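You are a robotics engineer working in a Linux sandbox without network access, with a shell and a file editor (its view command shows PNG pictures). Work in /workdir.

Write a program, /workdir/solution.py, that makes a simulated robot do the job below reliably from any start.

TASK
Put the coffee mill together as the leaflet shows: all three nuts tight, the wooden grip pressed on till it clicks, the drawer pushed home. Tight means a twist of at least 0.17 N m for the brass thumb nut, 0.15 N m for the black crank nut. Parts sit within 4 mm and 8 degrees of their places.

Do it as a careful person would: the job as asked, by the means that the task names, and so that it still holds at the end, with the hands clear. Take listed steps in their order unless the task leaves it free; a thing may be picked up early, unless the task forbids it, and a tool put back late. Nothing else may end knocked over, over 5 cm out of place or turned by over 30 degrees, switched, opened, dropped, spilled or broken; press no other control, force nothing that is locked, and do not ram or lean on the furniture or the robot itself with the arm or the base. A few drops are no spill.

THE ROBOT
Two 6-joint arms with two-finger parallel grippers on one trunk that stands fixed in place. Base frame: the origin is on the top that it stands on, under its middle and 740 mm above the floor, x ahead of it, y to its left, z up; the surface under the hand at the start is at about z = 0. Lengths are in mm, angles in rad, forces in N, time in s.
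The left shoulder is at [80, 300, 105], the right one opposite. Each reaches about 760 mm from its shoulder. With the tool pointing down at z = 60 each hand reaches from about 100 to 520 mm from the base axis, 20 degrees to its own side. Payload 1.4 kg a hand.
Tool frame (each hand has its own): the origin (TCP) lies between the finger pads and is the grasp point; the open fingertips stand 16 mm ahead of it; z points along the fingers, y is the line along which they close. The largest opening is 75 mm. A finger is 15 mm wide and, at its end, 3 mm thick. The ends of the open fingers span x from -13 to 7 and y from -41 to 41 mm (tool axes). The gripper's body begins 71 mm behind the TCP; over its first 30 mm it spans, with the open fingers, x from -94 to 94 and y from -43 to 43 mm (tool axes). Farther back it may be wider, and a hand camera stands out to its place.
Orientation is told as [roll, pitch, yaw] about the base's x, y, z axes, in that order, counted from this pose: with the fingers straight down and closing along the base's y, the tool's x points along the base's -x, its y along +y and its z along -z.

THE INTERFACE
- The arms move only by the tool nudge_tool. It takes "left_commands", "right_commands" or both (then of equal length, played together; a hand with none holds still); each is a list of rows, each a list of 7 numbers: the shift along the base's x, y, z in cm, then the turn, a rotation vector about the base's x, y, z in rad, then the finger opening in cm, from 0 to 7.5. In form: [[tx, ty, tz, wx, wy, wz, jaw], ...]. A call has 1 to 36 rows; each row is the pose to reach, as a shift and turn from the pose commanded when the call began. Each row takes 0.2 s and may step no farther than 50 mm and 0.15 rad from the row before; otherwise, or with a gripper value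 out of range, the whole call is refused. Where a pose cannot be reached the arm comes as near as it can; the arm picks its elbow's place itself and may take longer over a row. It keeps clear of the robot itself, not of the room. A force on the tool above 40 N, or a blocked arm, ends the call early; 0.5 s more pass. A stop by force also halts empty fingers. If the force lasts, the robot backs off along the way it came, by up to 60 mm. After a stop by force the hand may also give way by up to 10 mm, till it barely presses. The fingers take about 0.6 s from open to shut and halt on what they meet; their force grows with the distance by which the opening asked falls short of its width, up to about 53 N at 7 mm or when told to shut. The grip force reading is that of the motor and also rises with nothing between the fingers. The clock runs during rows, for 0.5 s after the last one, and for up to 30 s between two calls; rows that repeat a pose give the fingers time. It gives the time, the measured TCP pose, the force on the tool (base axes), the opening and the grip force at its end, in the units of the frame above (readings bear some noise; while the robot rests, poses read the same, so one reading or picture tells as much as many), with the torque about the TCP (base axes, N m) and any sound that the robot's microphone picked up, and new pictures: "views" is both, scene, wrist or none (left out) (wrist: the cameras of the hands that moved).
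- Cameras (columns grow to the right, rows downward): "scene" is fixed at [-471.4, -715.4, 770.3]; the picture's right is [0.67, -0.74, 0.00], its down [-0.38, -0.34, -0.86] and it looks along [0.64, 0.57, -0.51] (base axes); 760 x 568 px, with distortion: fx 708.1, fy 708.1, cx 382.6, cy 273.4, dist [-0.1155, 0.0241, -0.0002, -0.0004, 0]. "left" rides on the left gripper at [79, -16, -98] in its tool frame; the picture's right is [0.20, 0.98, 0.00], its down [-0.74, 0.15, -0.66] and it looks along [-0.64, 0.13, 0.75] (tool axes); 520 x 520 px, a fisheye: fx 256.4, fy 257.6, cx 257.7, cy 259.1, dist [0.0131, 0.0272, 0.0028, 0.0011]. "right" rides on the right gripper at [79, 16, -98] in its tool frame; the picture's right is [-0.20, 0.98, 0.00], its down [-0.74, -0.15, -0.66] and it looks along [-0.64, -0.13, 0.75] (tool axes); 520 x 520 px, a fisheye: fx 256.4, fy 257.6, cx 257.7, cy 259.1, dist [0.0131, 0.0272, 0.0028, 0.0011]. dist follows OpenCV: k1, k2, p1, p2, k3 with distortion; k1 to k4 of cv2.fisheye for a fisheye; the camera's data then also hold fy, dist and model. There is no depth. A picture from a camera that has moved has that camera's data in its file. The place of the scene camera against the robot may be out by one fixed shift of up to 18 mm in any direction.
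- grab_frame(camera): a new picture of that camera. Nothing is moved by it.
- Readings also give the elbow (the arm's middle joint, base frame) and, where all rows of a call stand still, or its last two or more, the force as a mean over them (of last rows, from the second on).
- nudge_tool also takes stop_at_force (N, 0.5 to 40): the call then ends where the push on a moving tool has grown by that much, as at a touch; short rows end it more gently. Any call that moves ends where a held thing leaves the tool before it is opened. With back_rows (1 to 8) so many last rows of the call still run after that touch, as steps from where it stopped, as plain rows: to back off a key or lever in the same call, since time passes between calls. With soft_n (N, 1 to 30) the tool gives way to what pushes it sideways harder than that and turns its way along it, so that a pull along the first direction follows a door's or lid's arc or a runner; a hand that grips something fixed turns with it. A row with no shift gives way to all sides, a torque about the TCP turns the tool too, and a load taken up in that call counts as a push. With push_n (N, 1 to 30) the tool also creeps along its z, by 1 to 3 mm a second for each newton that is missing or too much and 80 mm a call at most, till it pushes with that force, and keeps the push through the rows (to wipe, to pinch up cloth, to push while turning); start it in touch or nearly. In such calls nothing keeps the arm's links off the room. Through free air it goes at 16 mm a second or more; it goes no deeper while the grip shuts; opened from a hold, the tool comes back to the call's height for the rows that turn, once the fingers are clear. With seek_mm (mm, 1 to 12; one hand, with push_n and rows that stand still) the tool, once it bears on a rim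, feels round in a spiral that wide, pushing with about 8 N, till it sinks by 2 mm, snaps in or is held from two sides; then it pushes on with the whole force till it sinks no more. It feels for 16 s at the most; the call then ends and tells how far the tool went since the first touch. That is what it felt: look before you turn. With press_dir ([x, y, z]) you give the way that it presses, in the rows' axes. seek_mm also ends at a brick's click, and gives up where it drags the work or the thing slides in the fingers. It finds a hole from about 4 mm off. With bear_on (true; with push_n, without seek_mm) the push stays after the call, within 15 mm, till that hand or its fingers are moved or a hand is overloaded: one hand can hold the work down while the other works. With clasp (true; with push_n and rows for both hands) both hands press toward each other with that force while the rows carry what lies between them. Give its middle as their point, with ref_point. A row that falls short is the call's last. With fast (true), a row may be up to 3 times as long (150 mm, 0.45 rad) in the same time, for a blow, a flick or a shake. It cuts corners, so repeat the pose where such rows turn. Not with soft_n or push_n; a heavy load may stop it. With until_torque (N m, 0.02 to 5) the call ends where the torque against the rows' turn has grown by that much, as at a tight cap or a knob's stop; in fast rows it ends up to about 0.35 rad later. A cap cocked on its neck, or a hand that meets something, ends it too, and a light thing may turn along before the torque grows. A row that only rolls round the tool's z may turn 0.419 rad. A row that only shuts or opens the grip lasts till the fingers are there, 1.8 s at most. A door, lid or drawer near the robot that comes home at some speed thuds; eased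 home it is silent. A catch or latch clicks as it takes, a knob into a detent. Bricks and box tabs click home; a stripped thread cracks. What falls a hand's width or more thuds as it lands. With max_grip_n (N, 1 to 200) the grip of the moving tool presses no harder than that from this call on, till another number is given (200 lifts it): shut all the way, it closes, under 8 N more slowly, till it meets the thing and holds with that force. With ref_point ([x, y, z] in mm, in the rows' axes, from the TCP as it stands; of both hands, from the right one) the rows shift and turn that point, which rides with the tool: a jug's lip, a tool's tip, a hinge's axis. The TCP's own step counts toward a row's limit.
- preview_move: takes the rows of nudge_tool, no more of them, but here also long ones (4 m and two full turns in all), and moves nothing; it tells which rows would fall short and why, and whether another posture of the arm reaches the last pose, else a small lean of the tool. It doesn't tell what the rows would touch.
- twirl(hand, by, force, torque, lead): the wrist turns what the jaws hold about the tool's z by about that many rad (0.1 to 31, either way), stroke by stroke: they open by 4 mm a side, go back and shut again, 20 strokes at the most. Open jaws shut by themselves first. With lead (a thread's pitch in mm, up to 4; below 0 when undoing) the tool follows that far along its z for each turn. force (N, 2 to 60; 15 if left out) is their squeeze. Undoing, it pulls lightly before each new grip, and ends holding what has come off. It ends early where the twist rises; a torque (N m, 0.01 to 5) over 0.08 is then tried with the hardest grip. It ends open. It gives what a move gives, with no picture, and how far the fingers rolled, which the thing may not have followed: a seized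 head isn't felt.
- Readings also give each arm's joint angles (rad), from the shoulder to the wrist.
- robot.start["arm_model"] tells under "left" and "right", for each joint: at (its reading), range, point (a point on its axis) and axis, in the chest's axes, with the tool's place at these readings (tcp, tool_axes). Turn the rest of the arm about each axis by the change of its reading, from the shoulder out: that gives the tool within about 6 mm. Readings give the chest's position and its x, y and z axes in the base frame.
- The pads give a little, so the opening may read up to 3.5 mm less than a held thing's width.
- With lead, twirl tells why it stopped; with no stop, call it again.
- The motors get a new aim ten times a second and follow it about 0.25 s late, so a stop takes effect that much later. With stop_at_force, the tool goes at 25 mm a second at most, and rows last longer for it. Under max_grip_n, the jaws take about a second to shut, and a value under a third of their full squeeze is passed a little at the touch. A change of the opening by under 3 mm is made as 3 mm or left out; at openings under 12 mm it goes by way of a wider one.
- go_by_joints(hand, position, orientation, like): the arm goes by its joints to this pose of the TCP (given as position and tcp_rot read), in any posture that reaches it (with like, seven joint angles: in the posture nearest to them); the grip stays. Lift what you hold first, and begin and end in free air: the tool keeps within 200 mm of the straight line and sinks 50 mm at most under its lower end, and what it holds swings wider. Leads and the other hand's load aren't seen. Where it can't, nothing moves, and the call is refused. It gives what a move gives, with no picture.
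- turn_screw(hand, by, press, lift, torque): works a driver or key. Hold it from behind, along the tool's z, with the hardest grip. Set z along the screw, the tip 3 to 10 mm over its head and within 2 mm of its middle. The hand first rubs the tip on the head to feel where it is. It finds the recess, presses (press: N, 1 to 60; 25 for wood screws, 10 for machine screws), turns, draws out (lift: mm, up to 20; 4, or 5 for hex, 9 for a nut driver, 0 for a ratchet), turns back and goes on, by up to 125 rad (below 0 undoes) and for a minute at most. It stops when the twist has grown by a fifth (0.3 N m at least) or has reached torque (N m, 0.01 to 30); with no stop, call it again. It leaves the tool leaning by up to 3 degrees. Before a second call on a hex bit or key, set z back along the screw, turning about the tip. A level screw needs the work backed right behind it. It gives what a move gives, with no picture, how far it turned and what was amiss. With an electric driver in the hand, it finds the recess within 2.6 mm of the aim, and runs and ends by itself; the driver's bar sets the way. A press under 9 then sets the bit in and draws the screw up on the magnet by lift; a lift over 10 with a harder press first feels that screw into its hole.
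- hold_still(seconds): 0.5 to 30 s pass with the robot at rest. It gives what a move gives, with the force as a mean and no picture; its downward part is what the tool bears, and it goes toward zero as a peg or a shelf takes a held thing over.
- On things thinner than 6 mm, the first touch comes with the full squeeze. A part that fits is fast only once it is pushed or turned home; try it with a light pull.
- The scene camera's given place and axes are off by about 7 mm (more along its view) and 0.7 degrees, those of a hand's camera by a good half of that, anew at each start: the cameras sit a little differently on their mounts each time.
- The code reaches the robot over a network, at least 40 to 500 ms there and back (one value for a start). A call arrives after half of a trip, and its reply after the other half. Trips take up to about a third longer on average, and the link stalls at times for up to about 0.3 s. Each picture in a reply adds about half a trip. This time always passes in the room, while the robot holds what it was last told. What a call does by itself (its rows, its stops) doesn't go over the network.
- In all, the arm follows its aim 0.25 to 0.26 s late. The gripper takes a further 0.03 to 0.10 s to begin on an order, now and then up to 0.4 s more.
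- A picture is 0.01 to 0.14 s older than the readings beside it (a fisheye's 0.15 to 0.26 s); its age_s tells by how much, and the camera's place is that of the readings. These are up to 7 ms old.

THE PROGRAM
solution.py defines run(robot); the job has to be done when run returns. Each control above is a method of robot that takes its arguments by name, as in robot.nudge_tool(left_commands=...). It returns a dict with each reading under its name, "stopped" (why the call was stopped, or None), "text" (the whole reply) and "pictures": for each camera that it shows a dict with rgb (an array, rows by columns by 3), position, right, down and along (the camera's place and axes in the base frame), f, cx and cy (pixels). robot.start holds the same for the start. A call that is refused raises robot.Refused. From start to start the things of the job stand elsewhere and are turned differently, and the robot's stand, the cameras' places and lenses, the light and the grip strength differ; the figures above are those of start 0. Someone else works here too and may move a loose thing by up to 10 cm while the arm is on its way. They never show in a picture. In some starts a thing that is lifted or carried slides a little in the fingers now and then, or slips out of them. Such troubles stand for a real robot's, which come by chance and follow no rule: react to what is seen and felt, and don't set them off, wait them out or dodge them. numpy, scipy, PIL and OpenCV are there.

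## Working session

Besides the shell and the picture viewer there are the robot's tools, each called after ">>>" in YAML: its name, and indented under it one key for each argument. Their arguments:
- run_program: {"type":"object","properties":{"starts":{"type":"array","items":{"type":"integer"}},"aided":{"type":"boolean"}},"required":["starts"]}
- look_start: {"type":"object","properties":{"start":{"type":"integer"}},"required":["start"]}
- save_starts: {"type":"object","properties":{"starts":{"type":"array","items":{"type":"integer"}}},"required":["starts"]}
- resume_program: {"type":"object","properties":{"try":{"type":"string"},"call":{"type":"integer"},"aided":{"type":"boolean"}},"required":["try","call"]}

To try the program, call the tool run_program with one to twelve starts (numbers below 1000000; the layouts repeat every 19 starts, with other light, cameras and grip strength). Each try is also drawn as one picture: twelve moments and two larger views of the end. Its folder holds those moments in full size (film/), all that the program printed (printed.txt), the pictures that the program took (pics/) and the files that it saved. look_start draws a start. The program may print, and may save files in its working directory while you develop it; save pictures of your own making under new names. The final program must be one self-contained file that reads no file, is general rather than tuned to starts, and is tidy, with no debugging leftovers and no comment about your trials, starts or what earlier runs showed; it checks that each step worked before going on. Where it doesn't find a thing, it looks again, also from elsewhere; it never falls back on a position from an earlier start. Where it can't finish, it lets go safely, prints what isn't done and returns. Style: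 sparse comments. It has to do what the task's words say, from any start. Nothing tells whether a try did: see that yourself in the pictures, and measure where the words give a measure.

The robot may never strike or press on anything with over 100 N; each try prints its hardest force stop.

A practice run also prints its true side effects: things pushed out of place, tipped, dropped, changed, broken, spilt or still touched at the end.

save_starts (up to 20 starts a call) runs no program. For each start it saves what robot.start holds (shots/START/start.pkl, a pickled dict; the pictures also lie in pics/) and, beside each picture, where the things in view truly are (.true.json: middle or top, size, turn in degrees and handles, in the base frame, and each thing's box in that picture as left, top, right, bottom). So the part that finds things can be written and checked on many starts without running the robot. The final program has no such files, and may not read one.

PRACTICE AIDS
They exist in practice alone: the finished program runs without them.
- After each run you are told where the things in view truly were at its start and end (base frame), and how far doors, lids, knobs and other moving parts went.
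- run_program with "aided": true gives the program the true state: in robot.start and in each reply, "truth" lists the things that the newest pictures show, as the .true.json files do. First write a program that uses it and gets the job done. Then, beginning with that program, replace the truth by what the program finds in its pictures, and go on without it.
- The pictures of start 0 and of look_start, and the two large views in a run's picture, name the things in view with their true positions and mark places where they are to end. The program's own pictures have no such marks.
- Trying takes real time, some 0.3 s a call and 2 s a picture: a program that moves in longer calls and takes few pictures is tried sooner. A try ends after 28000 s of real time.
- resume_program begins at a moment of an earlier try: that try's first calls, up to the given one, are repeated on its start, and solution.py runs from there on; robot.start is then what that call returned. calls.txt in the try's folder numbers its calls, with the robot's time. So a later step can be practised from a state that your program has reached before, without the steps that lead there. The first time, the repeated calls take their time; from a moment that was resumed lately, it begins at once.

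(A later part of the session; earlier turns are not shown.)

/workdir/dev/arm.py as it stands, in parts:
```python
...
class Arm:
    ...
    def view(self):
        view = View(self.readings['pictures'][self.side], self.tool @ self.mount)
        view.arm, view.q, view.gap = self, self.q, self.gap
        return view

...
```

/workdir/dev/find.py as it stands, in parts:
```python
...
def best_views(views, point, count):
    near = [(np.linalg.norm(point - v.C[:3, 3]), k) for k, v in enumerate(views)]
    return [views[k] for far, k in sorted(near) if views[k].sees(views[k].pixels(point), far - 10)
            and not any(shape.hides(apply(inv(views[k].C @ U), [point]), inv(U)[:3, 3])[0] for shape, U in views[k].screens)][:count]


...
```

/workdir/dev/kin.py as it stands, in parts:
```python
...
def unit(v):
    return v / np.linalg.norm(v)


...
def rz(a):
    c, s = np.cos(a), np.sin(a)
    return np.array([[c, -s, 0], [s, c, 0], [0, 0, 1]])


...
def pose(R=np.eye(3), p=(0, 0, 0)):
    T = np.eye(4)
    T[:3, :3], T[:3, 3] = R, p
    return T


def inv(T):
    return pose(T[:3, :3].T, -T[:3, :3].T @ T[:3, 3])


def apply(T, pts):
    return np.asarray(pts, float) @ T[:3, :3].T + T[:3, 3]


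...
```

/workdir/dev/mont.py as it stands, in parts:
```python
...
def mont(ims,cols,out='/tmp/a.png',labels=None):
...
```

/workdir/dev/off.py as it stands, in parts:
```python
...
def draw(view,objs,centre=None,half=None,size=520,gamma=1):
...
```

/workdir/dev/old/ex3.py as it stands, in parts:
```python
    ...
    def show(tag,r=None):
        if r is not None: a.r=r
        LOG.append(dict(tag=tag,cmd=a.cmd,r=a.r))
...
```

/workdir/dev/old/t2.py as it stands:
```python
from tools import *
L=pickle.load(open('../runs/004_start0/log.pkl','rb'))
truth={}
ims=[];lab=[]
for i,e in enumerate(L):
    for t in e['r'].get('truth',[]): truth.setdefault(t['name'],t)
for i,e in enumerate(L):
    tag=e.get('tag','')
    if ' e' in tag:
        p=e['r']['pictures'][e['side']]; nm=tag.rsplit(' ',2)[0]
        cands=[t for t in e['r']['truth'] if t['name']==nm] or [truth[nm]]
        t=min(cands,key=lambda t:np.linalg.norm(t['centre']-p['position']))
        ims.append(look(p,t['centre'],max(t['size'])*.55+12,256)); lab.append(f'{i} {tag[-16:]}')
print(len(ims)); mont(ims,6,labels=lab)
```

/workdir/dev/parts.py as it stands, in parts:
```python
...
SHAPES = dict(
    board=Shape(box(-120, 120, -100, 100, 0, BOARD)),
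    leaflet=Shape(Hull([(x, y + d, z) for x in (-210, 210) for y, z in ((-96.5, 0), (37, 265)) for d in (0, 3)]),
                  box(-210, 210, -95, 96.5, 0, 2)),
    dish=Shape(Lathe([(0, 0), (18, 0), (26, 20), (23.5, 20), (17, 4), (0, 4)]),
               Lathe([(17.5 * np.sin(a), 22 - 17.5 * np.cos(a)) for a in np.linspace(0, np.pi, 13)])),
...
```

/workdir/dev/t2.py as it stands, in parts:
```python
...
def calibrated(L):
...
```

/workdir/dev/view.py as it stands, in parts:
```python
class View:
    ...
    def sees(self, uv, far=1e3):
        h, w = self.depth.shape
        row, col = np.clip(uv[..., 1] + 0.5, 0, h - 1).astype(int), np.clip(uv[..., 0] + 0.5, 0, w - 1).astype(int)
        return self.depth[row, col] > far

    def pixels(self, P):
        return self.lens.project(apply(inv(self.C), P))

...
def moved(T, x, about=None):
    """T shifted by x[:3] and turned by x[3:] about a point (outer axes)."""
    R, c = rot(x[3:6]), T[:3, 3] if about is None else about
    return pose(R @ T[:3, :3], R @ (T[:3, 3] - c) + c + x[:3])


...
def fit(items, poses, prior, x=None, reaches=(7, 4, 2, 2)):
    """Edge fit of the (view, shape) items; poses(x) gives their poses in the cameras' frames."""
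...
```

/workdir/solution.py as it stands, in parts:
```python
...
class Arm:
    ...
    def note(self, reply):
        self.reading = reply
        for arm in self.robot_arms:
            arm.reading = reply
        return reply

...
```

```bash
cd /workdir/dev && cat find.py world.py plan.py ex4.py
```

```text
# Colour against the table's as (light, red, blue): the mean, then the lower triangle of its spread.
MATERIALS = dict(
    table=(-0.06, 0.00, 0.00, 0.25, 0.000, 0.030, 0.003, 0.010, 0.020),
    board=(0.27, 0.325, -0.08, 0.19, -0.014, 0.020, 0.024, -0.014, 0.025),
    beech=(-0.27, 0.44, -0.22, 0.30, -0.037, 0.036, 0.058, -0.058, 0.056),
    maple=(0.09, 0.41, -0.23, 0.20, -0.014, 0.020, 0.035, -0.020, 0.028),
    walnut=(-0.50, 0.53, -0.11, 0.27, -0.021, 0.040, 0.062, -0.047, 0.041),
    copper=(-0.85, 0.82, -0.58, 0.46, -0.153, 0.093, 0.141, -0.059, 0.139),
    brass=(-0.13, 0.43, -0.74, 0.36, -0.075, 0.041, 0.230, -0.115, 0.114),
    black=(-0.80, 0.22, 0.15, 0.28, -0.005, 0.028, 0.012, -0.017, 0.032),
    steel=(-0.30, 0.26, 0.04, 0.33, -0.028, 0.045, 0.061, -0.070, 0.039),
    white=(0.36, 0.22, 0.12, 0.29, -0.011, 0.024, 0.020, -0.015, 0.024))

# Materials, the tilts at which it can rest, and its symmetry about z (degrees).
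LOOKS = dict(
    body=(['walnut'], [0], 90), leaflet=(['white'], [0], 360), dish=(['black', 'white'], [0], 0),
    hopper=(['copper'], [0], 180), drawer=(['beech', 'maple', 'walnut'], [0], 360), cover=(['black'], [0, 180], 0),
    spindle=(['steel', 'black', 'white'], [0], 0), ring=(['steel', 'black', 'white'], [0, 180, 22], 0), crank=(['steel', 'white'], [0], 360),
    nut=(['brass'], [0, 180, 90, 54], 0), washer=(['brass'], [0], 0), cap=(['black'], [0, 180, 96, 60], 0),
    bush=(['white'], [0, 180, 90, 63], 0), grip=(['maple'], [0, 78, 54], 0))

Found = namedtuple('Found', 'pose merit edge colour')


def material_map(view, names):
    if view.materials is None:
        c = view.colour[:368].transpose(2, 0, 1)
        odds = []
        for light, red, blue, a, b, d, e, f, g in MATERIALS.values():
            u = (c[2] - light) / a
            v = (c[0] - red - b * u) / d
            w = (c[1] - blue - e * u - f * v) / g
            odds.append(np.float32(1 / (a * d * g)) / (1 + (u * u + v * v + w * w) / 5) ** 4)
        view.materials = dict(zip(MATERIALS, (odds / (sum(odds) + 0.5)).astype(np.float16)))
    return sum(view.materials[name].astype(np.float32) for name in names)


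def share(views, names, P):
    """How much of these materials the views see at the points; what the mill hides is left out."""
    total, weight = np.zeros((2, *P.shape[:-1]))
    for view in views:
        L = apply(inv(view.C), P)
        uv, far = view.lens.project(L), np.linalg.norm(L, axis=-1)
        w = view.sees(uv, far) * (200 / far) ** 3
        total += w * sample(material_map(view, names), uv)
        weight += w if 'walnut' in names else w * (1 - 0.8 * sample(material_map(view, ['walnut']), uv))
    return total / (weight + 0.02)


@lru_cache(None)
def probes(name):
    """Points within the thing, and points just beside it."""
    shape = SHAPES[name]
    gap = 3 + shape.radius / 20
    P = np.random.default_rng(1).uniform(shape.low - 2 * gap, np.minimum(shape.high, [300, 300, 110]) + 2 * gap, (60000, 3))
    off = Obstacles(BULK[name]).distances(P).min(0)
    within = shape.inside(P) & (P[:, 2] < 110)
    return P[within][:90], P[(off > gap) & (off < 2 * gap)][:130]


def rests(name):
    """The ways it can lie on a level top, its middle above the origin."""
    shape, (_, tilts, period) = SHAPES[name], LOOKS[name]
    for tilt in tilts:
        span = period if tilt in (0, 180) else 360
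        for yaw in np.arange(0, max(span, 1), np.clip(420 / shape.radius, 4, 24)):
            R = rz(np.radians(yaw)) @ ry(np.radians(tilt))
            yield (tilt, yaw // 90), pose(R, [*-(R @ shape.middle)[:2], -(shape.corners @ R[2]).min()])


def best_views(views, point, count):
    near = [(np.linalg.norm(point - v.C[:3, 3]), k) for k, v in enumerate(views)]
    return [views[k] for far, k in sorted(near) if views[k].sees(views[k].pixels(point), far - 10)
            and not any(shape.hides(apply(inv(views[k].C @ U), [point]), inv(U)[:3, 3])[0] for shape, U in views[k].screens)][:count]


def refine(name, T, views, prior, reaches=(5, 3, 2)):
    shape = SHAPES[name]
    about, inward = apply(T, shape.middle), [inv(view.C) for view in views]
    f = fit([(view, shape) for view in views], lambda x: [Ci @ moved(T, x, about) for Ci in inward], prior, reaches=reaches)
    T = moved(T, f.x, about)
    within, beside = (apply(T, P) for P in probes(name))
    colour = share(views, LOOKS[name][0], within).mean() - 0.5 * share(views, LOOKS[name][0], beside).mean()
    edge = (f.score * f.seen).sum() / (f.seen.sum() + 10)
    odd = np.sum((f.x / prior)[2:5] ** 2)
    return Found(T, (edge - 0.2) * np.sqrt(f.seen.sum()) * np.sqrt(max(colour, 0.01)) * np.exp(-odd / 60), edge, colour)


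def columns(low, high, step):
    return np.stack(np.meshgrid(np.arange(low[0], high[0], step), np.arange(low[1], high[1], step), [0.0], indexing='ij'), -1)[:, :, 0]


def hot_spots(name, views, world, low, high, count):
    """Places where the thing's colour fills its footprint but not the surroundings."""
    radius, (within, beside) = SHAPES[name].radius, probes(name)
    cell = max(radius / 14, 4)
    grid = columns(low, high, cell)
    grid[..., 2] = world.support(grid) + within[:, 2].mean()
    colour, heat = share(views, LOOKS[name][0], grid).astype(np.float32), 0
    bins = (np.arange(-int(radius / cell) - 4, int(radius / cell) + 6) - 0.5) * cell
    for _, T in rests(name):
        inner, outer = (np.histogram2d(*apply(T, P)[:, :2].T, bins)[0] for P in (within, beside))
        outer *= inner == 0
        kernel = cv2.GaussianBlur(inner / inner.sum() - outer / outer.sum(), (3, 3), 0.5)
        heat = np.maximum(heat, cv2.filter2D(colour, -1, kernel, borderType=cv2.BORDER_REPLICATE))
    heat *= world.taken(name).distances(grid.reshape(-1, 3)).min(0).reshape(heat.shape) > within[:, :2].std(0).min()
    spots, least = [], 0.2 * heat.max()
    while len(spots) < count and heat.max() > least:
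        spots.append(grid.reshape(-1, 3)[heat.argmax()])
        heat[np.linalg.norm((grid - spots[-1])[..., :2], axis=2) < 0.8 * radius] = 0
    return spots


def guesses_at(name, views, world, centre):
    """Resting poses near a spot, rated by colour: the best of each tilt and heading."""
    shape, (within, beside) = SHAPES[name], probes(name)
    cell = float(np.clip(shape.radius / 14, 2.5, 10))
    play = int(shape.radius * 0.3 / cell + 3)
    half, rise = play + int((1.1 * shape.radius + 7) / cell + 1), max(cell, 4)
    floor = columns(centre - half * cell, centre + (half + 0.5) * cell, cell)
    heights = np.arange(0, min(shape.high[2], 110) + 30, rise)
    volume = share(views, LOOKS[name][0], floor[:, :, None] + heights[:, None] * UP)
    at = np.argwhere(np.ones((2 * play + 1,) * 2)) + half - play
    ground, best = world.support(floor[at[:, 0], at[:, 1]]), {}
    for group, T in rests(name):
        score = 0
        for P, sign in ((apply(T, within), 1), (apply(T, beside), -0.8)):
            P = P[P[:, 2] > 0]
            i = np.clip(at[:, None] + np.rint(P[:, :2] / cell).astype(int), 0, 2 * half)
            k = np.minimum(np.rint((ground[:, None] + P[:, 2]) / rise).astype(int), len(heights) - 1)
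            score = score + sign * volume[i[..., 0], i[..., 1], k].mean(1)
        k = score.argmax()
        if score[k] > best.get(group, (-1,))[0]:
            best[group] = score[k], shifted(T, floor[tuple(at[k])] + ground[k] * UP)
    return sorted(best.values(), key=lambda guess: -guess[0] - 0.25 * (abs(guess[1][2, 2]) > 0.99))


def search(name, views, world, low, high, hints=(), spots=10):
    """The poses between two corners on the table at which the thing may lie, best first."""
    shape, found = SHAPES[name], []
    reaches = (12, 8, 5, 3, 2) if shape.radius > 70 else (6, 4, 2)

    def tried(T, near):
        f = refine(name, T, near[:5], world.leeway(name, T), reaches)
        if np.mean(world.taken(name).distances(apply(f.pose, probes(name)[0])).min(0) < -1) > 0.15:
            return 0
        found.append(f)
        return f.edge

    for T in hints:
        near = best_views(views, apply(T, shape.middle), 5)
        if near:
            tried(T, near)
    for centre in hot_spots(name, views, world, low, high, spots):
        near = best_views(views, centre, 8)
        guesses = guesses_at(name, near, world, centre) if near else []
        best = 0
        for k, (score, T) in enumerate(guesses[:16]):
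            if score > 0.1 and (k < 4 or best > 0.25):
                best = max(best, tried(T, near))
        if best > 0.5:
            break
    return sorted(found, key=lambda f: -f.merit)


def find_leaflet(views, world):
    """It stands beyond the boards, where the table's colour gives way to its white."""
    mid, cell = (world.boards[0][:3, 3] + world.boards[1][:3, 3]) / 2, 6.0
    grid = columns(mid + [60, -420, 0], mid + [420, 420, 0], cell)
    votes = (0.5 - share(views, ['table', 'board'], grid)).astype(np.float32)
    around, best = columns([-40 * cell] * 2, [40.5 * cell] * 2, cell), []
    for yaw in np.arange(-2.3, -0.8, 0.04):
        x, y, _ = np.moveaxis(around @ rz(yaw), -1, 0)
        under, about = (np.abs(x) < 210) & (np.abs(y - 20) < 20), (np.abs(x) < 240) & (np.abs(y) < 40)
        score = cv2.filter2D(votes, -1, (2.0 * under - about).astype(np.float32) / about.sum(), borderType=cv2.BORDER_CONSTANT)
        best.append((score.max(), *grid.reshape(-1, 3)[score.argmax(), :2], yaw))
    score, *place = max(best)
    T = flat(*place) @ pose(p=(0, 96.5, 0))
    return refine('leaflet', T, best_views(views, apply(T, (0, -96, 20)), 10), vec(8, 8, 0.5, 0.003, 0.003, 0.04), (8, 5, 3))
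class World:
    """Where the things are."""

    def __init__(self, boards):
        self.boards = sorted(boards, key=lambda T: T[1, 3])
        self.things = {}
        self.fitted = {}

    def fixed(self):
        return [block(-400, 1000, -900, 900, -60, 0), post(62, 0, 140, 0, 0), post(50, 0, 600, -20, 0),
                *(item for T in self.boards for item in placed(BULK['board'], T)), *placed(BULK['pegs'], self.boards[0]),
                *placed(BULK['cup'], self.boards[1] @ pose(p=(5, -50, 0)))]

    def bulk(self, *without):
        return [item for name, T in self.things.items() if name not in without for item in placed(BULK[kind(name)], T)]

    def taken(self, name):
        bases = [post(75, 0, 200, *shoulder(side)[:2]) for side in ('left', 'right')]
        cup = [] if name == 'spindle' else placed(BULK['cup'], self.boards[1] @ pose(p=(5, -50, 0)))
        return Obstacles(self.bulk(name) + bases + cup + [post(70, 0, 300, 0, 0)])

    def support(self, P):
        height = np.zeros(P.shape[:-1])
        for T in self.boards:
            height[(np.abs(apply(inv(T), P)[..., :2]) < [124, 104]).all(-1)] = BOARD
        return np.where((np.abs(apply(inv(self.boards[0]), P)[..., :2] - [85, 0]) < [5, 12]).all(-1), 16, height)

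    def leeway(self, name, T):
        """How far a thing found near T may be off it; it may lean where the ground under it is uneven."""
        under = self.support(apply(T, SHAPES[name].corners))
        if name == 'crank' or np.ptp(under) > 0 and name not in ('body', 'leaflet', 'washer'):
            return vec(5, 5, 3, 0.15, 0.15, 0.15)
        return vec(5, 5, 0.8, 0.03, 0.03, 0.15) * (1 if SHAPES[name].radius < 70 else vec(3, 3, 1, 0.2, 0.2, 1))

    def put_mill(self, T):
        self.things['body'] = T
        for name, seat in self.fitted.items():
            self.things[name] = T @ seat

    def mark_fitted(self, name, T):
        self.fitted[name], self.things[name] = inv(self.things['body']) @ T, T
Grasp = namedtuple('Grasp', 'pose width cost')
Plan = namedtuple('Plan', 'arm grasp pick place cost')

# Where a part is taken: the point between the pads, its width there, and the headings of the hand (degrees).
HOLDS = dict(
    ring=[((0, 0, 11), 43.4, [0])], spindle=[((0, 0, 68), 9.8, [0]), ((0, 0, 80), 9.8, [0])],
    hopper=[((0, 0, 47), 60.4, range(0, 180, 15))], nut=[((0, 0, 13), 24.8, [0])], bush=[((0, 0, 13), 23.9, [0])],
    cover=[((0, 0, 9), 35.4, [0])], washer=[((0, 0, 1.4), 21.5, [0])], cap=[((0, 0, 15.3), 28, [0])],
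    grip=[((0, 0, 24), 28.8, [0])], crank=[((x, 0, 7), 11.4, [0, 180]) for x in (24, 36)],
    drawer=[((0, y, 26), 55.4, [90, 270]) for y in (14, 24)])
ROUND = np.radians(np.arange(0, 360, 10))


def turns(name):
    """Turns about its z that leave a part as it is."""
    return {0: ROUND, 180: [0, np.pi], 360: [0]}[LOOKS[name][2]]


def grasps(name, tilts=range(-50, 71, 10)):
    found = []
    for point, width, headings in HOLDS[name]:
        for heading in headings:
            for tilt in tilts:
                R = hand_frame(np.radians(heading), np.radians(tilt))
                for depth in (4, 8, 11):
                    G = pose(R, point - R @ vec(-1 + depth * tilt / 150, 0, depth))
                    found.append(Grasp(G, width, (tilt / 40) ** 2 + (depth / 11) ** 2))
    return found


def opened(width, room=7):
    return min(width + 2 * room, 75)


def strain(arm, T, gaps, obstacles, least=1.0):
    """A cost for having the hand at T, or None where it cannot be."""
    q = arm.solve(T)
    if margin(q) < 0.05:
        return None
    hand = np.vstack([arm.hand_balls(T, gap) for gap in gaps])
    clear = obstacles.clearance(hand, 12.0)
    if clear < least or arm.body_clearance(q, hand, obstacles) < 8:
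        return None
    return 0.5 * np.exp((least - clear) / 2.5) + np.exp((0.05 - margin(q)) / 0.08) + 0.08 * q[5] ** 2 + 0.1 * q[4] ** 2


def total(costs):
    """The sum of costs that are worked out one by one; None as soon as one is."""
    result = 0
    for cost in costs:
        if cost is None:
            return None
        result += cost
    return result


def backed(T, by):
    return T @ pose(p=(0, 0, -by))


def cheapest(options, cost):
    rated = [(c, k) for k, c in enumerate(map(cost, options)) if c is not None]
    return (min(rated)[0], options[min(rated)[1]]) if rated else (None, None)


def spun(name, T, G):
    return [T @ pose(rz(turn)) @ G for turn in turns(name)]


def pick_cost(arm, T, width, obstacles):
    if T[2, 2] > -0.55:
        return None
    gap = opened(width)
    stages = [(T, [gap, width], 1.2), (backed(T, 18), [gap], 2), (backed(T, 40), [gap], 4), (shifted(T, 35 * UP), [width], 3)]
    return total(strain(arm, U, gaps, obstacles, least) for U, gaps, least in stages)


def place_cost(arm, T, width, obstacles, way):
    """`way` leads from the part's seat out into free air."""
    gap = opened(width, 4)
    stages = [(T, [width, gap], 0.6), (shifted(T, way), [width], 3), (shifted(T, way / 2), [width], 1.5),
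              (shifted(T, 30 * UP), [gap], 1.5)]
    return total(strain(arm, U, gaps, obstacles, least) for U, gaps, least in stages)


def plan_carry(arms, name, start, goals, obstacles, way, choices=None, extra=None):
    """The cheapest way to take a part from its start to one of the goals in one go, or None."""
    best = None
    for grasp in sorted(choices or grasps(name), key=lambda g: g.cost):
        for arm in arms:
            if best and grasp.cost > best.cost - 0.6:
                return best
            pick, at = cheapest(spun(name, start, grasp.pose), lambda T: pick_cost(arm, T, grasp.width, obstacles[arm]))
            if pick is None or best and grasp.cost + pick > best.cost:
                continue
            ends = [T for goal in goals for T in spun(name, goal, grasp.pose)]
            place, to = cheapest(ends, lambda T: total(f() for f in (
                lambda: place_cost(arm, T, grasp.width, obstacles[arm], way), lambda: extra(arm, T, grasp) if extra else 0)))
            if place is not None and (best is None or grasp.cost + pick + place < best.cost):
                best = Plan(arm, grasp, at, to, grasp.cost + pick + place)
    return best


def look_poses(arm, point, obstacles, far=165.0):
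    """Joint readings from which the hand's camera sees a point clear of the fingers, easiest first."""
    found = []
    outward = np.arctan2(*(point - shoulder(arm.side))[1::-1])
    for reach in (far, far + 40, far + 90):
        for tilt in (0, 15, 30, 45):
            for swing in (0, -30, 30, -60, 60, -95, 95):
                for angle in (8, 24):
                    R = hand_frame(outward + np.radians(swing), np.radians(tilt))
                    T = pose(R, point - R @ (arm.mount[:3, 3] + reach * ry(-np.radians(angle))[:, 2]))
                    cost, eye = strain(arm, T, [75], obstacles, 14), apply(T, arm.mount[:3, 3])
                    if cost is not None:
                        hidden = obstacles.distances(np.linspace(point + unit(eye - point) * 25, eye, 16)).min() < 6
                        found.append((cost + (reach - far) / 60 + (tilt + angle - 20) ** 2 / 2500 + 3 * hidden, arm.solve(T), eye))
    return sorted(found, key=lambda f: f[0])
import pickle
SURVEY = [(0, 290, 200, 14, 0, 0), (-12, 170, 195, 12, 0, 0), (15, 210, 195, 10, -6, -75), (22, 330, 195, 18, -8, -60),
          (38, 400, 190, 24, 0, 0), (48, 330, 205, 38, 12, 20), (58, 240, 200, 12, 0, 0), (45, 260, 195, 10, 8, 70), (12, 300, 195, 14, 10, 65)]
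def survey_pose(side, az, r, z, tilt, lean, roll):
    s = 1 if side == 'right' else -1
    az, tilt, lean, roll = np.radians([s * az, tilt, s * lean, s * roll])
    return pose(rz(az) @ ry(-tilt) @ rx(lean) @ DOWN @ rz(-roll), shoulder(side) * [1, 1, 0] + rz(az) @ vec(r, 0, z))
def parked(side):
    return vec(0.75 if side == 'left' else -0.75, -0.25, 1.55, 1.2, 0, 0)
def run(robot):
    arms=[Arm(robot,s) for s in ('right','left')]; out=[]
    for a in arms: a.robot_arms=arms
    base=[block(-300,900,-900,900,-50,0),block(100,420,-200,520,0,125),block(480,900,-300,420,0,270)]
    for a in arms:
        a.play([shifted(a.cmd,[-10,0,12]),pose(hand_frame(0,.12),a.cmd[:3,3]+[-20,0,40]),pose(hand_frame(0,.24),a.cmd[:3,3]+[-30,0,70])]); a.sync()
    def obs(a): return Obstacles(base+[b for o in arms if o is not a for b in o.as_obstacles()])
    arms[1].travel(parked('left'),obs(arms[1]))
    for a in arms:
        for k,p in enumerate(SURVEY):
            q=a.solve(survey_pose(a.side,*p))
            if margin(q)<0: print('unreach',p,q); continue
            a.jaw=(75,50,30)[k%3]
            a.travel(q,obs(a),rest=3,views='wrist'); out.append((a.side,a.reading))
        a.travel(parked(a.side),obs(a))
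    pickle.dump((robot.start,out),open('log.pkl','wb'))
```

```bash
cd /workdir/dev && cat off.py t2.py t7.py t9.py mont.py; ls ../runs ../start0 ../start0/pics
```

```text
import json,pickle,glob,sys,os,time
D=os.path.dirname(os.path.abspath(__file__))
MODULES=[m for m in open(D+'/modules.txt').read().split() if os.path.exists(f'{D}/{m}.py')]
for _m in MODULES: exec(compile(open(f'{D}/{_m}.py').read(),f'{D}/{_m}.py','exec'))
from mont import mont
np.set_printoptions(precision=2,suppress=True,linewidth=170)
cv2.setNumThreads(1)
LOGS={int(f.split('start')[1].split('/')[0])%19:f for f in glob.glob(D+'/../runs/00[789]_start*/log.pkl')}
KIND={'coffee mill body':'body','ring burr':'ring','burr spindle':'spindle','copper hopper':'hopper','spindle bush':'bush','hopper cover':'cover','mill crank':'crank','brass washer':'washer','grounds drawer':'drawer','brass thumb nut':'nut','black crank nut':'cap','wooden crank grip':'grip','burr board':'burr board','crank board':'crank board','coffee mill leaflet':'leaflet','small ball dish':'dish'}
class Fake:
    Refused=ValueError
    def __init__(s,start): s.start=start
def truths(replies):
    out={}
    for r in replies:
        for t in r.get('truth',[]):
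            if t['name'] in KIND and not any(np.hypot(*(np.array(u['centre'])-t['centre'])[:2])<8 for u in out.get(KIND[t['name']],[])): out.setdefault(KIND[t['name']],[]).append(t)
    return out
def draw(view,objs,centre=None,half=None,size=520,gamma=1):
    C=view.C; Ts=[(s,inv(C)@T) for s,T in objs]
    if centre is None: c=vec(view.rgb.shape[1]/2,view.rgb.shape[0]/2); hp=c[0]
    else:
        c=view.lens.project(apply(inv(C),centre)); hp=half*view.lens.f[0]/np.linalg.norm(centre-C[:3,3])
    k=size/2/hp*(-1 if view.lens.fisheye else 1)
    A=np.array([[k,0,size/2-k*c[0]],[0,k,size/2-k*c[1]]])
    im=cv2.warpAffine((255*np.clip(view.rgb[...,::-1]/255,0,1)**gamma).astype(np.uint8),A,(size,size),flags=cv2.INTER_CUBIC)
    w=2 if abs(k)>2.5 else 1
    for s,T in Ts:
        l=view.outline(s,T,Ts)
        for (u,v),kd in zip(l.uv@A[:,:2].T+A[:,2],l.kind):
            if 0<=u<size-1 and 0<=v<size-1: im[int(v):int(v)+w,int(u):int(u)+w]=(255,0,255) if kd==2 else (255,255,0)
    return im
from off import *
def survey(L):
    st,out=pickle.load(open(LOGS[L],'rb')); robot=Fake(st); rd=dict(st); arms=[Arm(robot,s,rd) for s in('right','left')]; views=[]
    for a in arms:
        a.robot_arms=arms; mine=[]
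        for side,r in [(a.side,st)]+out:
            if side==a.side: rd.update(r); mine.append(a.view())
        a.m0=a.mount; a.mf=fit_mount(a,mine[:7]); views+=[a.prepare(v) for v in mine]
    tr=truths([st]+[r for _,r in out]+[dict(truth=t) for c in('scene','left','right') for t in [json.load(open(f'../shots/{L}/pics/000_{c}.true.json'))['things']]])
    return arms,views,tr
if __name__=='__main__':
  for L in map(int,sys.argv[1:]):
    t0=time.time(); arms,views,tr=survey(L); t1=time.time()
    B=rough_calibration(views,arms); t2=time.time()
    B,f=calibrate(views,arms,[(SHAPES['board'],T) for T in B],(8,5,3,2)); t3=time.time()
    print(L,'mount',[a.mf.score.mean().round(2) for a in arms],'boards',[np.r_[T[:2,3],np.degrees(np.arctan2(T[1,0],T[0,0]))].round(1) for T in B],[tr[k][0]['centre'][:2] for k in('burr board','crank board')],'t %.1f %.1f %.1f'%(t1-t0,t2-t1,t3-t2))
    print('   ',((f.score*f.seen).reshape(-1,2).sum(1)/(1+f.seen.reshape(-1,2).sum(1))*100).astype(int))
    if len(sys.argv)==2: mont([draw(v,[(SHAPES['board'],T) for T in B])[200:] for v in views],4)
def calibrated(L):
    col,cal=pickle.load(open('col.pkl','rb')); th,B,objs=cal[L]
    st,out=pickle.load(open(LOGS[L],'rb')); robot=Fake(st); rd=dict(st); arms=[Arm(robot,s,rd) for s in('right','left')]; views=[]
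    for a,(t_,m_) in zip(arms,th):
        a.theta,a.mount=t_,m_
        a.robot_arms=arms
        for side,r in [(a.side,st)]+out:
            if side==a.side: rd.update(r); views.append(a.prepare(a.view()))
    tr=truths([st]+[r for _,r in out]+[dict(truth=t) for c in('scene','left','right') for t in [json.load(open(f'../shots/{L}/pics/000_{c}.true.json'))['things']]])
    return arms,views,tr,B,objs
from t2 import *
def report(name,f,tr,off):
    sh=SHAPES[kind(name)]; c=apply(f.pose,sh.middle); t=min(tr[kind(name)],key=lambda t:np.linalg.norm(c-off-t['centre']))
    tilt=np.degrees(np.arccos(np.clip(f.pose[2,2],-1,1))); yaw=np.degrees(np.arctan2(f.pose[1,0],f.pose[0,0])); per=LOOKS[kind(name)][2]
    e=c-off-t['centre']; dy=wrap(yaw-t['yaw'],per) if per else 0
    bad=np.linalg.norm(e)>(8 if name in('dish','leaflet') else 5) or abs(tilt-t['tilt'])>14 or abs(dy)>5
    return bad,'%-7s e=%s tilt %3d/%3d dyaw %4.1f  merit %.2f edge %.2f col %.2f'%(name,e.round(1),tilt,t['tilt'],dy,f.merit,f.edge,f.colour)
if __name__=='__main__':
 for L in map(int,sys.argv[1:]):
    arms,views,tr,B,objs=calibrated(L); w=World(B); off=np.r_[objs[0][1][:2,3]-tr['body'][0]['centre'][:2],0]; t0=time.time()
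    for name in 'body leaflet hopper drawer cover dish spindle ring crank washer nut1 nut2 cap bush grip'.split():
        t1=time.time()
        fs=[find_leaflet(views,w)] if name=='leaflet' else search(kind(name),views,w,(40,w.boards[0][1,3]-(330 if name=='dish' else 230)),(540,w.boards[1][1,3]+180),[w.boards[1]@pose(p=(5,-50,8))] if name=='spindle' else [])
        if name=='body':
            for v in views: v.screens=[(SHAPES['body'],inv(v.C)@fs[0].pose)]
        if not fs: print(L,name,'none'); continue
        f=fs[0]; w.things[name]=f.pose
        if kind(name) not in tr: continue
        if name=='dish': tr['dish'][0]['centre'][2]=20
        bad,txt=report(name,f,tr,off); alt=[g for g in fs if np.linalg.norm(apply(g.pose,SHAPES[kind(name)].middle)-apply(f.pose,SHAPES[kind(name)].middle))>10]
        if bad or len(sys.argv)==2 or alt and name!='nut1' and alt[0].merit>.7*f.merit: print(L,'BAD' if bad else '   ',txt,'| alt %.2f'%(alt[0].merit if alt else 0),'t %.1f'%(time.time()-t1))
    print('(%d %.0fs)'%(L,time.time()-t0),end=' ')
from t2 import *
SEAT=dict(ring=(83.9,14),spindle=(59,52),hopper=(83.3,95),nut1=(88.6,20),nut2=(88.6,20),bush=(125.3,52),cover=(135.4,42),crank=(147.3,30),washer=(161,18),cap=(162.3,18),grip=(158.3,25))
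for L in map(int,sys.argv[1:]):
    arms,views,tr,B,objs=calibrated(L); w=World(B); w.things['leaflet']=find_leaflet(views,w).pose; n=0
    for k,T in objs:
        if k=='nut': n+=1; k+=str(n)
        w.things[k]=T
    obs=lambda *no:{a:Obstacles(w.fixed()+w.bulk(*no)) for a in arms}; body=w.things['body']; print(L,body[:2,3].astype(int),end=' ')
    for name,(z,up) in SEAT.items():
        goal=body@pose(p=(0,0,z))
        if name=='hopper': goal=goal@pose(rz(np.pi/4))
        if kind(name)=='nut': goal=goal@pose(p=STUDS[int(name[3])-1])
        if name=='grip': goal=goal@pose(p=(85.2,0,0))
        o=obs(name); t0=time.time(); out=[]
        for a in arms:
            best=None
            for g in sorted(grasps(kind(name),range(-20,61,10)),key=lambda g:g.cost):
                c,T=cheapest(spun(kind(name),goal,g.pose),lambda T:place_cost(a,T,g.width,o[a],UP*up))
                if c is not None: best=int(round(np.degrees(np.arccos(-T[2,2])))); break
            out.append('--' if best is None else str(best))
        print(name[:3],'/'.join(out),end=' | '); w.mark_fitted(name,goal)
    print()
import sys,cv2,numpy as np
def mont(ims,cols,out='/tmp/a.png',labels=None):
    h=max(i.shape[0] for i in ims); w=max(i.shape[1] for i in ims)
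    rows=(len(ims)+cols-1)//cols
    M=np.zeros((rows*h,cols*w,3),np.uint8)
    for k,i in enumerate(ims):
        y,x=k//cols*h,k%cols*w
        M[y:y+i.shape[0],x:x+i.shape[1]]=i
        if labels: cv2.putText(M,str(labels[k]),(x+3,y+12),0,.42,(0,0,0),3); cv2.putText(M,str(labels[k]),(x+3,y+12),0,.42,(0,255,255),1)
    cv2.imwrite(out,M)
if __name__=='__main__':
    sc=float(sys.argv[1]); cols=int(sys.argv[2]); fs=sys.argv[3:]
    ims=[]
    for f in fs:
        i=cv2.imread(f)
        if i.shape[0]==520: i=cv2.rotate(i,cv2.ROTATE_180)
        ims.append(cv2.resize(i,None,fx=sc,fy=sc,interpolation=cv2.INTER_AREA if sc<1 else cv2.INTER_CUBIC))
    mont(ims,cols,labels=[f.split('/')[-1][:-4] for f in fs])
../runs:
002_start0
003_start0
004_start0
005_start0
005_start16
005_start3
006_start3
007_start0
007_start1
007_start2
007_start3
008_start954
008_start955
008_start956
008_start957
008_start958
008_start959
008_start960
008_start961
009_start962
009_start963
009_start964
009_start965
009_start966
009_start967
009_start968

../start0:
pics

../start0/pics:
000_left.json
000_left.png
000_right.json
000_right.png
000_scene.json
000_scene.png
```

View /workdir/start0/pics/000_scene.png

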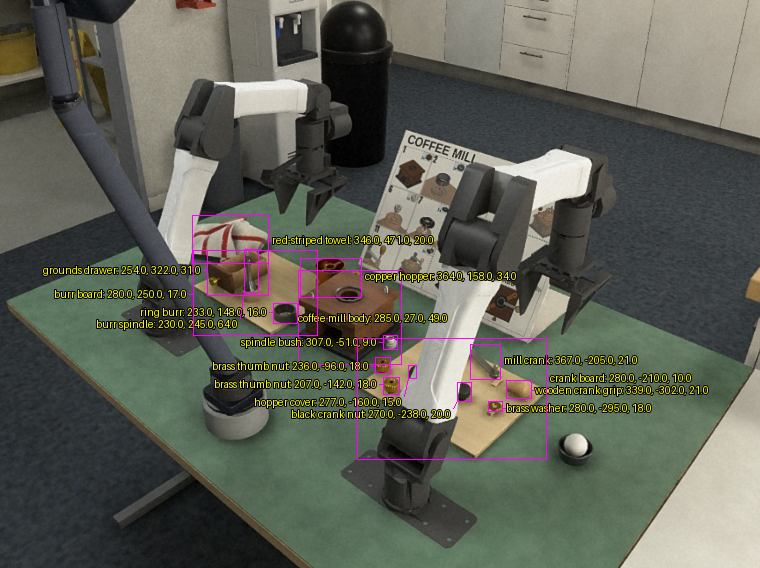

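>>> look_start:
  start: 3

```text
clock: 0.0
left_position: [399.8, 296.5, 120.0]
left_tcp_rot: [-0.009, -0.009, 0.011]
left_contact_force: [-1.8, -1.0, 0.2]
left_torque: [0.0, 0.0, 0.0]
left_finger_gap: 75.1
left_gripper_force: 0.1
left_joint angles: [0.005, 0.429, 0.0, 1.321, 1.382, 1.562, 0.014]
left_elbow: [190.0, 299.0, 345.0]
right_position: [399.8, -297.0, 130.7]
right_tcp_rot: [0.007, -0.009, -0.009]
right_contact_force: [-0.5, 0.2, -0.6]
right_torque: [-0.01, -0.01, -0.01]
right_finger_gap: 75.1
right_gripper_force: 0.1
right_joint angles: [0.003, 0.435, 0.0, 1.271, 1.428, 1.564, 0.012]
right_elbow: [191.2, -300.0, 345.0]
chest position: [0.0, 0.1, 104.9]
chest axes: [[1.0, 0.0, 0.0], [0.0, 1.0, 0.0], [0.0, 0.0, 1.0]]
pictures: runs/010_start3/pics/000_scene.png, runs/010_start3/pics/000_right.png, runs/010_start3/pics/000_left.png
```

```bash
cd /workdir && ls runs/007_start3 runs/007_start3/* | head -70; head -c 1500 runs/007_start3/calls.txt; cat shots/3/pics/000_scene.true.json | head -c 2500
```

```text
runs/007_start3/calls.txt
runs/007_start3/film.png
runs/007_start3/log.pkl
runs/007_start3/printed.txt
runs/007_start3/solution.py

runs/007_start3:
calls.txt
film
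film.png
log.pkl
pics
printed.txt
solution.py

runs/007_start3/film:
00_0s.png
01_7s.png
02_14s.png
03_20s.png
04_25s.png
05_31s.png
06_39s.png
07_44s.png
08_50s.png
09_56s.png
10_62s.png
11_66s.png

runs/007_start3/pics:
000_left.json
000_left.png
000_right.json
000_right.png
000_scene.json
000_scene.png
007_right.json
007_right.png
008_right.json
008_right.png
009_right.json
009_right.png
011_right.json
011_right.png
012_right.json
012_right.png
014_right.json
014_right.png
015_right.json
015_right.png
017_right.json
017_right.png
018_right.json
018_right.png
021_left.json
021_left.png
023_left.json
023_left.png
024_left.json
024_left.png
026_left.json
026_left.png
027_left.json
027_left.png
029_left.json
029_left.png
030_left.json
030_left.png
032_left.json
032_left.png
1 1.2 s nudge_tool
2 2.0 s go_by_joints
3 3.3 s nudge_tool
4 4.1 s go_by_joints
5 6.8 s nudge_tool
6 8.4 s nudge_tool
7 11.1 s nudge_tool
8 13.9 s nudge_tool
9 16.4 s nudge_tool
10 20.2 s nudge_tool
11 22.9 s nudge_tool
12 25.4 s nudge_tool
13 28.5 s nudge_tool
14 31.4 s nudge_tool
15 35.7 s nudge_tool
16 38.8 s nudge_tool
17 41.3 s nudge_tool
18 44.2 s nudge_tool
19 46.7 s nudge_tool
20 50.4 s nudge_tool
21 53.1 s nudge_tool
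22 55.7 s nudge_tool
23 58.8 s nudge_tool
24 61.6 s nudge_tool
25 66.0 s nudge_tool
{"time_s": 0.0, "things": [{"name": "coffee mill body", "centre": [269.0, 71.0, 49.0], "size": [135.0, 135.0, 97.0], "yaw": -93.0, "tilt": 0, "foot_top_z": [0.0, 97.0], "box": [351, 237, 429, 339]}, {"name": "ring burr", "centre": [225.0, 187.0, 16.0], "size": [44.0, 44.0, 16.0], "yaw": 28.0, "tilt": 0, "foot_top_z": [8.0, 24.0]}, {"name": "burr spindle", "centre": [230.0, 295.0, 64.0], "size": [27.0, 27.0, 111.0], "yaw": -90.0, "tilt": 0, "foot_top_z": [8.0, 119.0], "box": [302, 337, 319, 380]}, {"name": "copper hopper", "centre": [360.0, 247.0, 34.0], "size": [155.0, 61.0, 52.0], "yaw": 150.0, "tilt": 0, "foot_top_z": [8.0, 60.0], "box": [257, 297, 294, 361]}, {"name": "spindle bush", "centre": [185.0, -182.0, 17.0], "size": [24.0, 24.0, 17.0], "yaw": -90.0, "tilt": 0, "foot_top_z": [8.0, 25.0], "box": [485, 240, 497, 252]}, {"name": "hopper cover", "centre": [277.0, -110.0, 15.0], "size": [61.0, 61.0, 13.0], "yaw": -90.0, "tilt": 0, "foot_top_z": [8.0, 21.0], "box": [417, 238, 448, 259]}, {"name": "mill crank", "centre": [340.0, -177.0, 23.0], "size": [104.0, 20.0, 29.0], "yaw": -90.0, "tilt": 0, "foot_top_z": [8.0, 37.0], "box": [408, 200, 443, 235]}, {"name": "brass washer", "centre": [280.0, -245.0, 18.0], "size": [22.0, 21.0, 3.0], "yaw": -90.0, "tilt": 0, "foot_top_z": [16.0, 19.0], "box": [464, 210, 474, 217]}, {"name": "grounds drawer", "centre": [172.0, 389.0, 30.0], "size": [76.0, 123.0, 46.0], "yaw": 175.0, "tilt": 12, "foot_top_z": [-2.0, 61.0], "box": [260, 391, 339, 469]}, {"name": "brass thumb nut", "centre": [342.0, -51.0, 18.0], "size": [25.0, 25.0, 19.0], "yaw": -25.0, "tilt": 0, "foot_top_z": [8.0, 27.0], "box": [384, 239, 396, 248]}, {"name": "brass thumb nut", "centre":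 [227.0, -184.0, 18.0], "size": [25.0, 25.0, 19.0], "yaw": 37.0, "tilt": 0, "foot_top_z": [8.0, 27.0], "box": [467, 230, 480, 243]}, {"name": "black crank nut", "centre": [282.0, -46.0, 20.0], "size": [28.0, 28.0, 24.0], "yaw": -9.0, "tilt": 0, "foot_top_z": [8.0, 32.0], "box": [406, 251, 419, 261]}, {"name": "wooden crank grip", "centre": [406.0, -174.0, 13.0], "size": [29.0, 29.0, 36.0], "yaw": -83.0, "tilt": 78, "foot_top_z": [-7.0, 33.0], "box": [395, 199, 408, 217]}, {"name": "table football ball", "centre": [354.0, -357.0, 22.0], "size": [34.0, 34.0, 34.0], "yaw": 106.0, "tilt": 0, "foot_top_z": [5.0, 39.0], "box": [462, 168, 477, 183]}, {"name": "small ball dish", "centre": [354.0, -357.0, 10.0], "size": [52.0, 52.0, 20.0], "yaw": -74.0, "tilt": 0, "foot_top_z":
```

```bash
cd /workdir && ls; ls /tmp/*.png 2>/dev/null | head -40; ls dev/old; cd dev; python mont.py 0.75 4 ../runs/007_start3/pics/0{07,08,12,14,15,17,21,26}_*.png
```

```text
dev
pics
runs
shots
solution.py
start0
/tmp/a.png
arm0.py
ex1.py
ex2.py
ex3.py
k0.py
k1.py
t1.py
t10.py
t11.py
t2.py
t3.py
t4.py
t5.py
t6.py
t7.py
t8.py
t9.py
```

View /tmp/a.png

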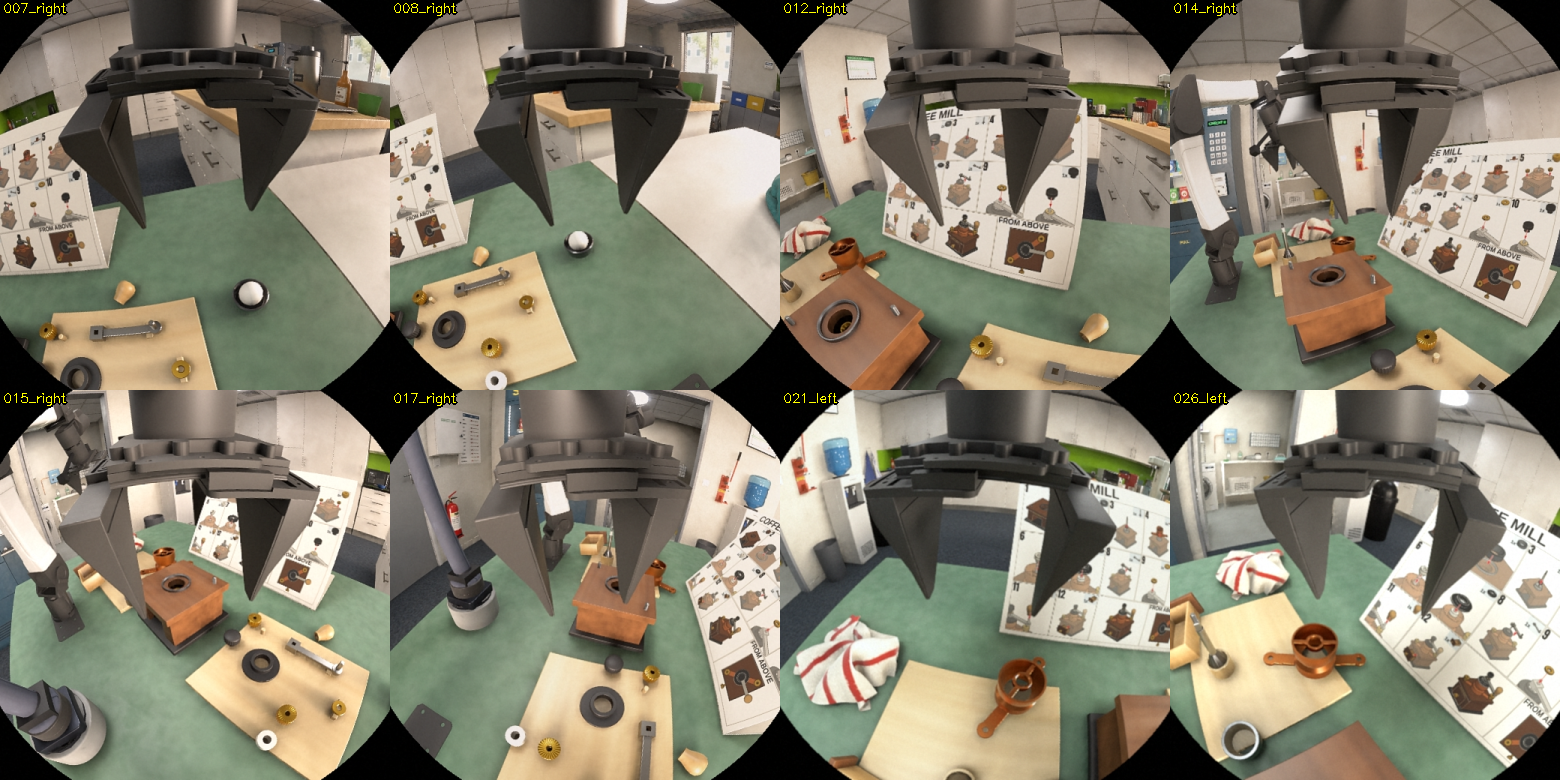

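```bash
cd /workdir/dev && cat >> find.py <<'EOF'


def face_mill(T, views):
    """Of the mill's four headings, the one whose studs and drawer opening the views show."""
    inward, rated = [inv(view.C) for view in views], []
    for k in range(4):
        U = T @ pose(rz(k * np.pi / 2))
        f = fit([(view, SHAPES['body']) for view in views], lambda x: [Ci @ moved(U, x) for Ci in inward],
                [1, 1, 0.5, 0.003, 0.003, 0.01], reaches=(3, 2))
        rated.append(((f.score - 0.3) @ f.seen, k))
    #D note('face', sorted(rated))
    return T @ pose(rz(max(rated)[1] * np.pi / 2))
EOF
cat > t10.py <<'EOF'
from t2 import *
import off
for L in range(19):
    arms,views,tr,B,objs=calibrated(L); T=objs[0][1]; views=best_views(views,apply(T,(0,0,50)),14)
    inward, rated = [inv(view.C) for view in views], []
    for k in range(4):
        U = T @ pose(rz(k * np.pi / 2))
        f = fit([(view, SHAPES['body']) for view in views], lambda x: [Ci @ moved(U, x) for Ci in inward], [1, 1, 0.5, 0.003, 0.003, 0.01], reaches=(3, 2))
        rated.append((f.score - 0.3) @ f.seen)
    print(L,len(views),int(np.degrees(np.arctan2(T[1,0],T[0,0]))),tr['body'][0]['yaw'],np.array(rated).astype(int))
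EOF
OMP_NUM_THREADS=1 python t10.py
```

```text
0 10 -84 -85.0 [1315 1148 1309 1156]
1 9 -73 -74.0 [1335 1179 1333 1180]
2 8 -89 -90.0 [1143 1017 1145 1012]
3 9 -92 -93.0 [1201 1033 1187 1058]
4 14 -87 -88.0 [1819 1598 1797 1576]
5 12 -22 -23.0 [1720 1514 1674 1474]
6 9 -93 -94.0 [1336 1198 1330 1202]
7 11 -89 -90.0 [1507 1350 1493 1331]
8 10 -88 -88.0 [1226 1051 1210 1054]
9 6 -91 -92.0 [909 819 908 811]
10 11 -89 -90.0 [1680 1495 1668 1488]
11 10 -176 -176.0 [1320 1162 1263 1180]
12 10 -95 -96.0 [1287 1139 1265 1126]
13 13 -89 -89.0 [1841 1619 1825 1603]
14 10 -83 -84.0 [1404 1247 1401 1255]
15 11 81 82.0 [1611 1455 1576 1437]
16 10 -89 -90.0 [1237 1092 1230 1100]
17 9 131 131.0 [1406 1276 1374 1245]
18 11 9 10.0 [1411 1239 1354 1229]
```

```bash
cd /workdir/dev && cat > t11.py <<'EOF'
from t2 import *
ims=[]
for L in (2,0,9,14,16,15):
    arms,views,tr,B,objs=calibrated(L); T=objs[0][1]
    for sgn in (-1,1):
        c=apply(T,(0,sgn*57.2,31)); n=T[:3,1]*sgn
        r=sorted([(-(unit(v.C[:3,3]-c)@n),k) for k,v in enumerate(views) if v.sees(v.pixels(c))])
        for s,k in r[:2]:
            im=draw(views[k],[],c,80,260); cv2.putText(im,'L%d %d %.2f'%(L,sgn,-s),(3,14),0,.5,(0,255,255),1); ims.append(im)
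mont(ims,8)
EOF
OMP_NUM_THREADS=1 python t11.py
```

```text
(no output)
```

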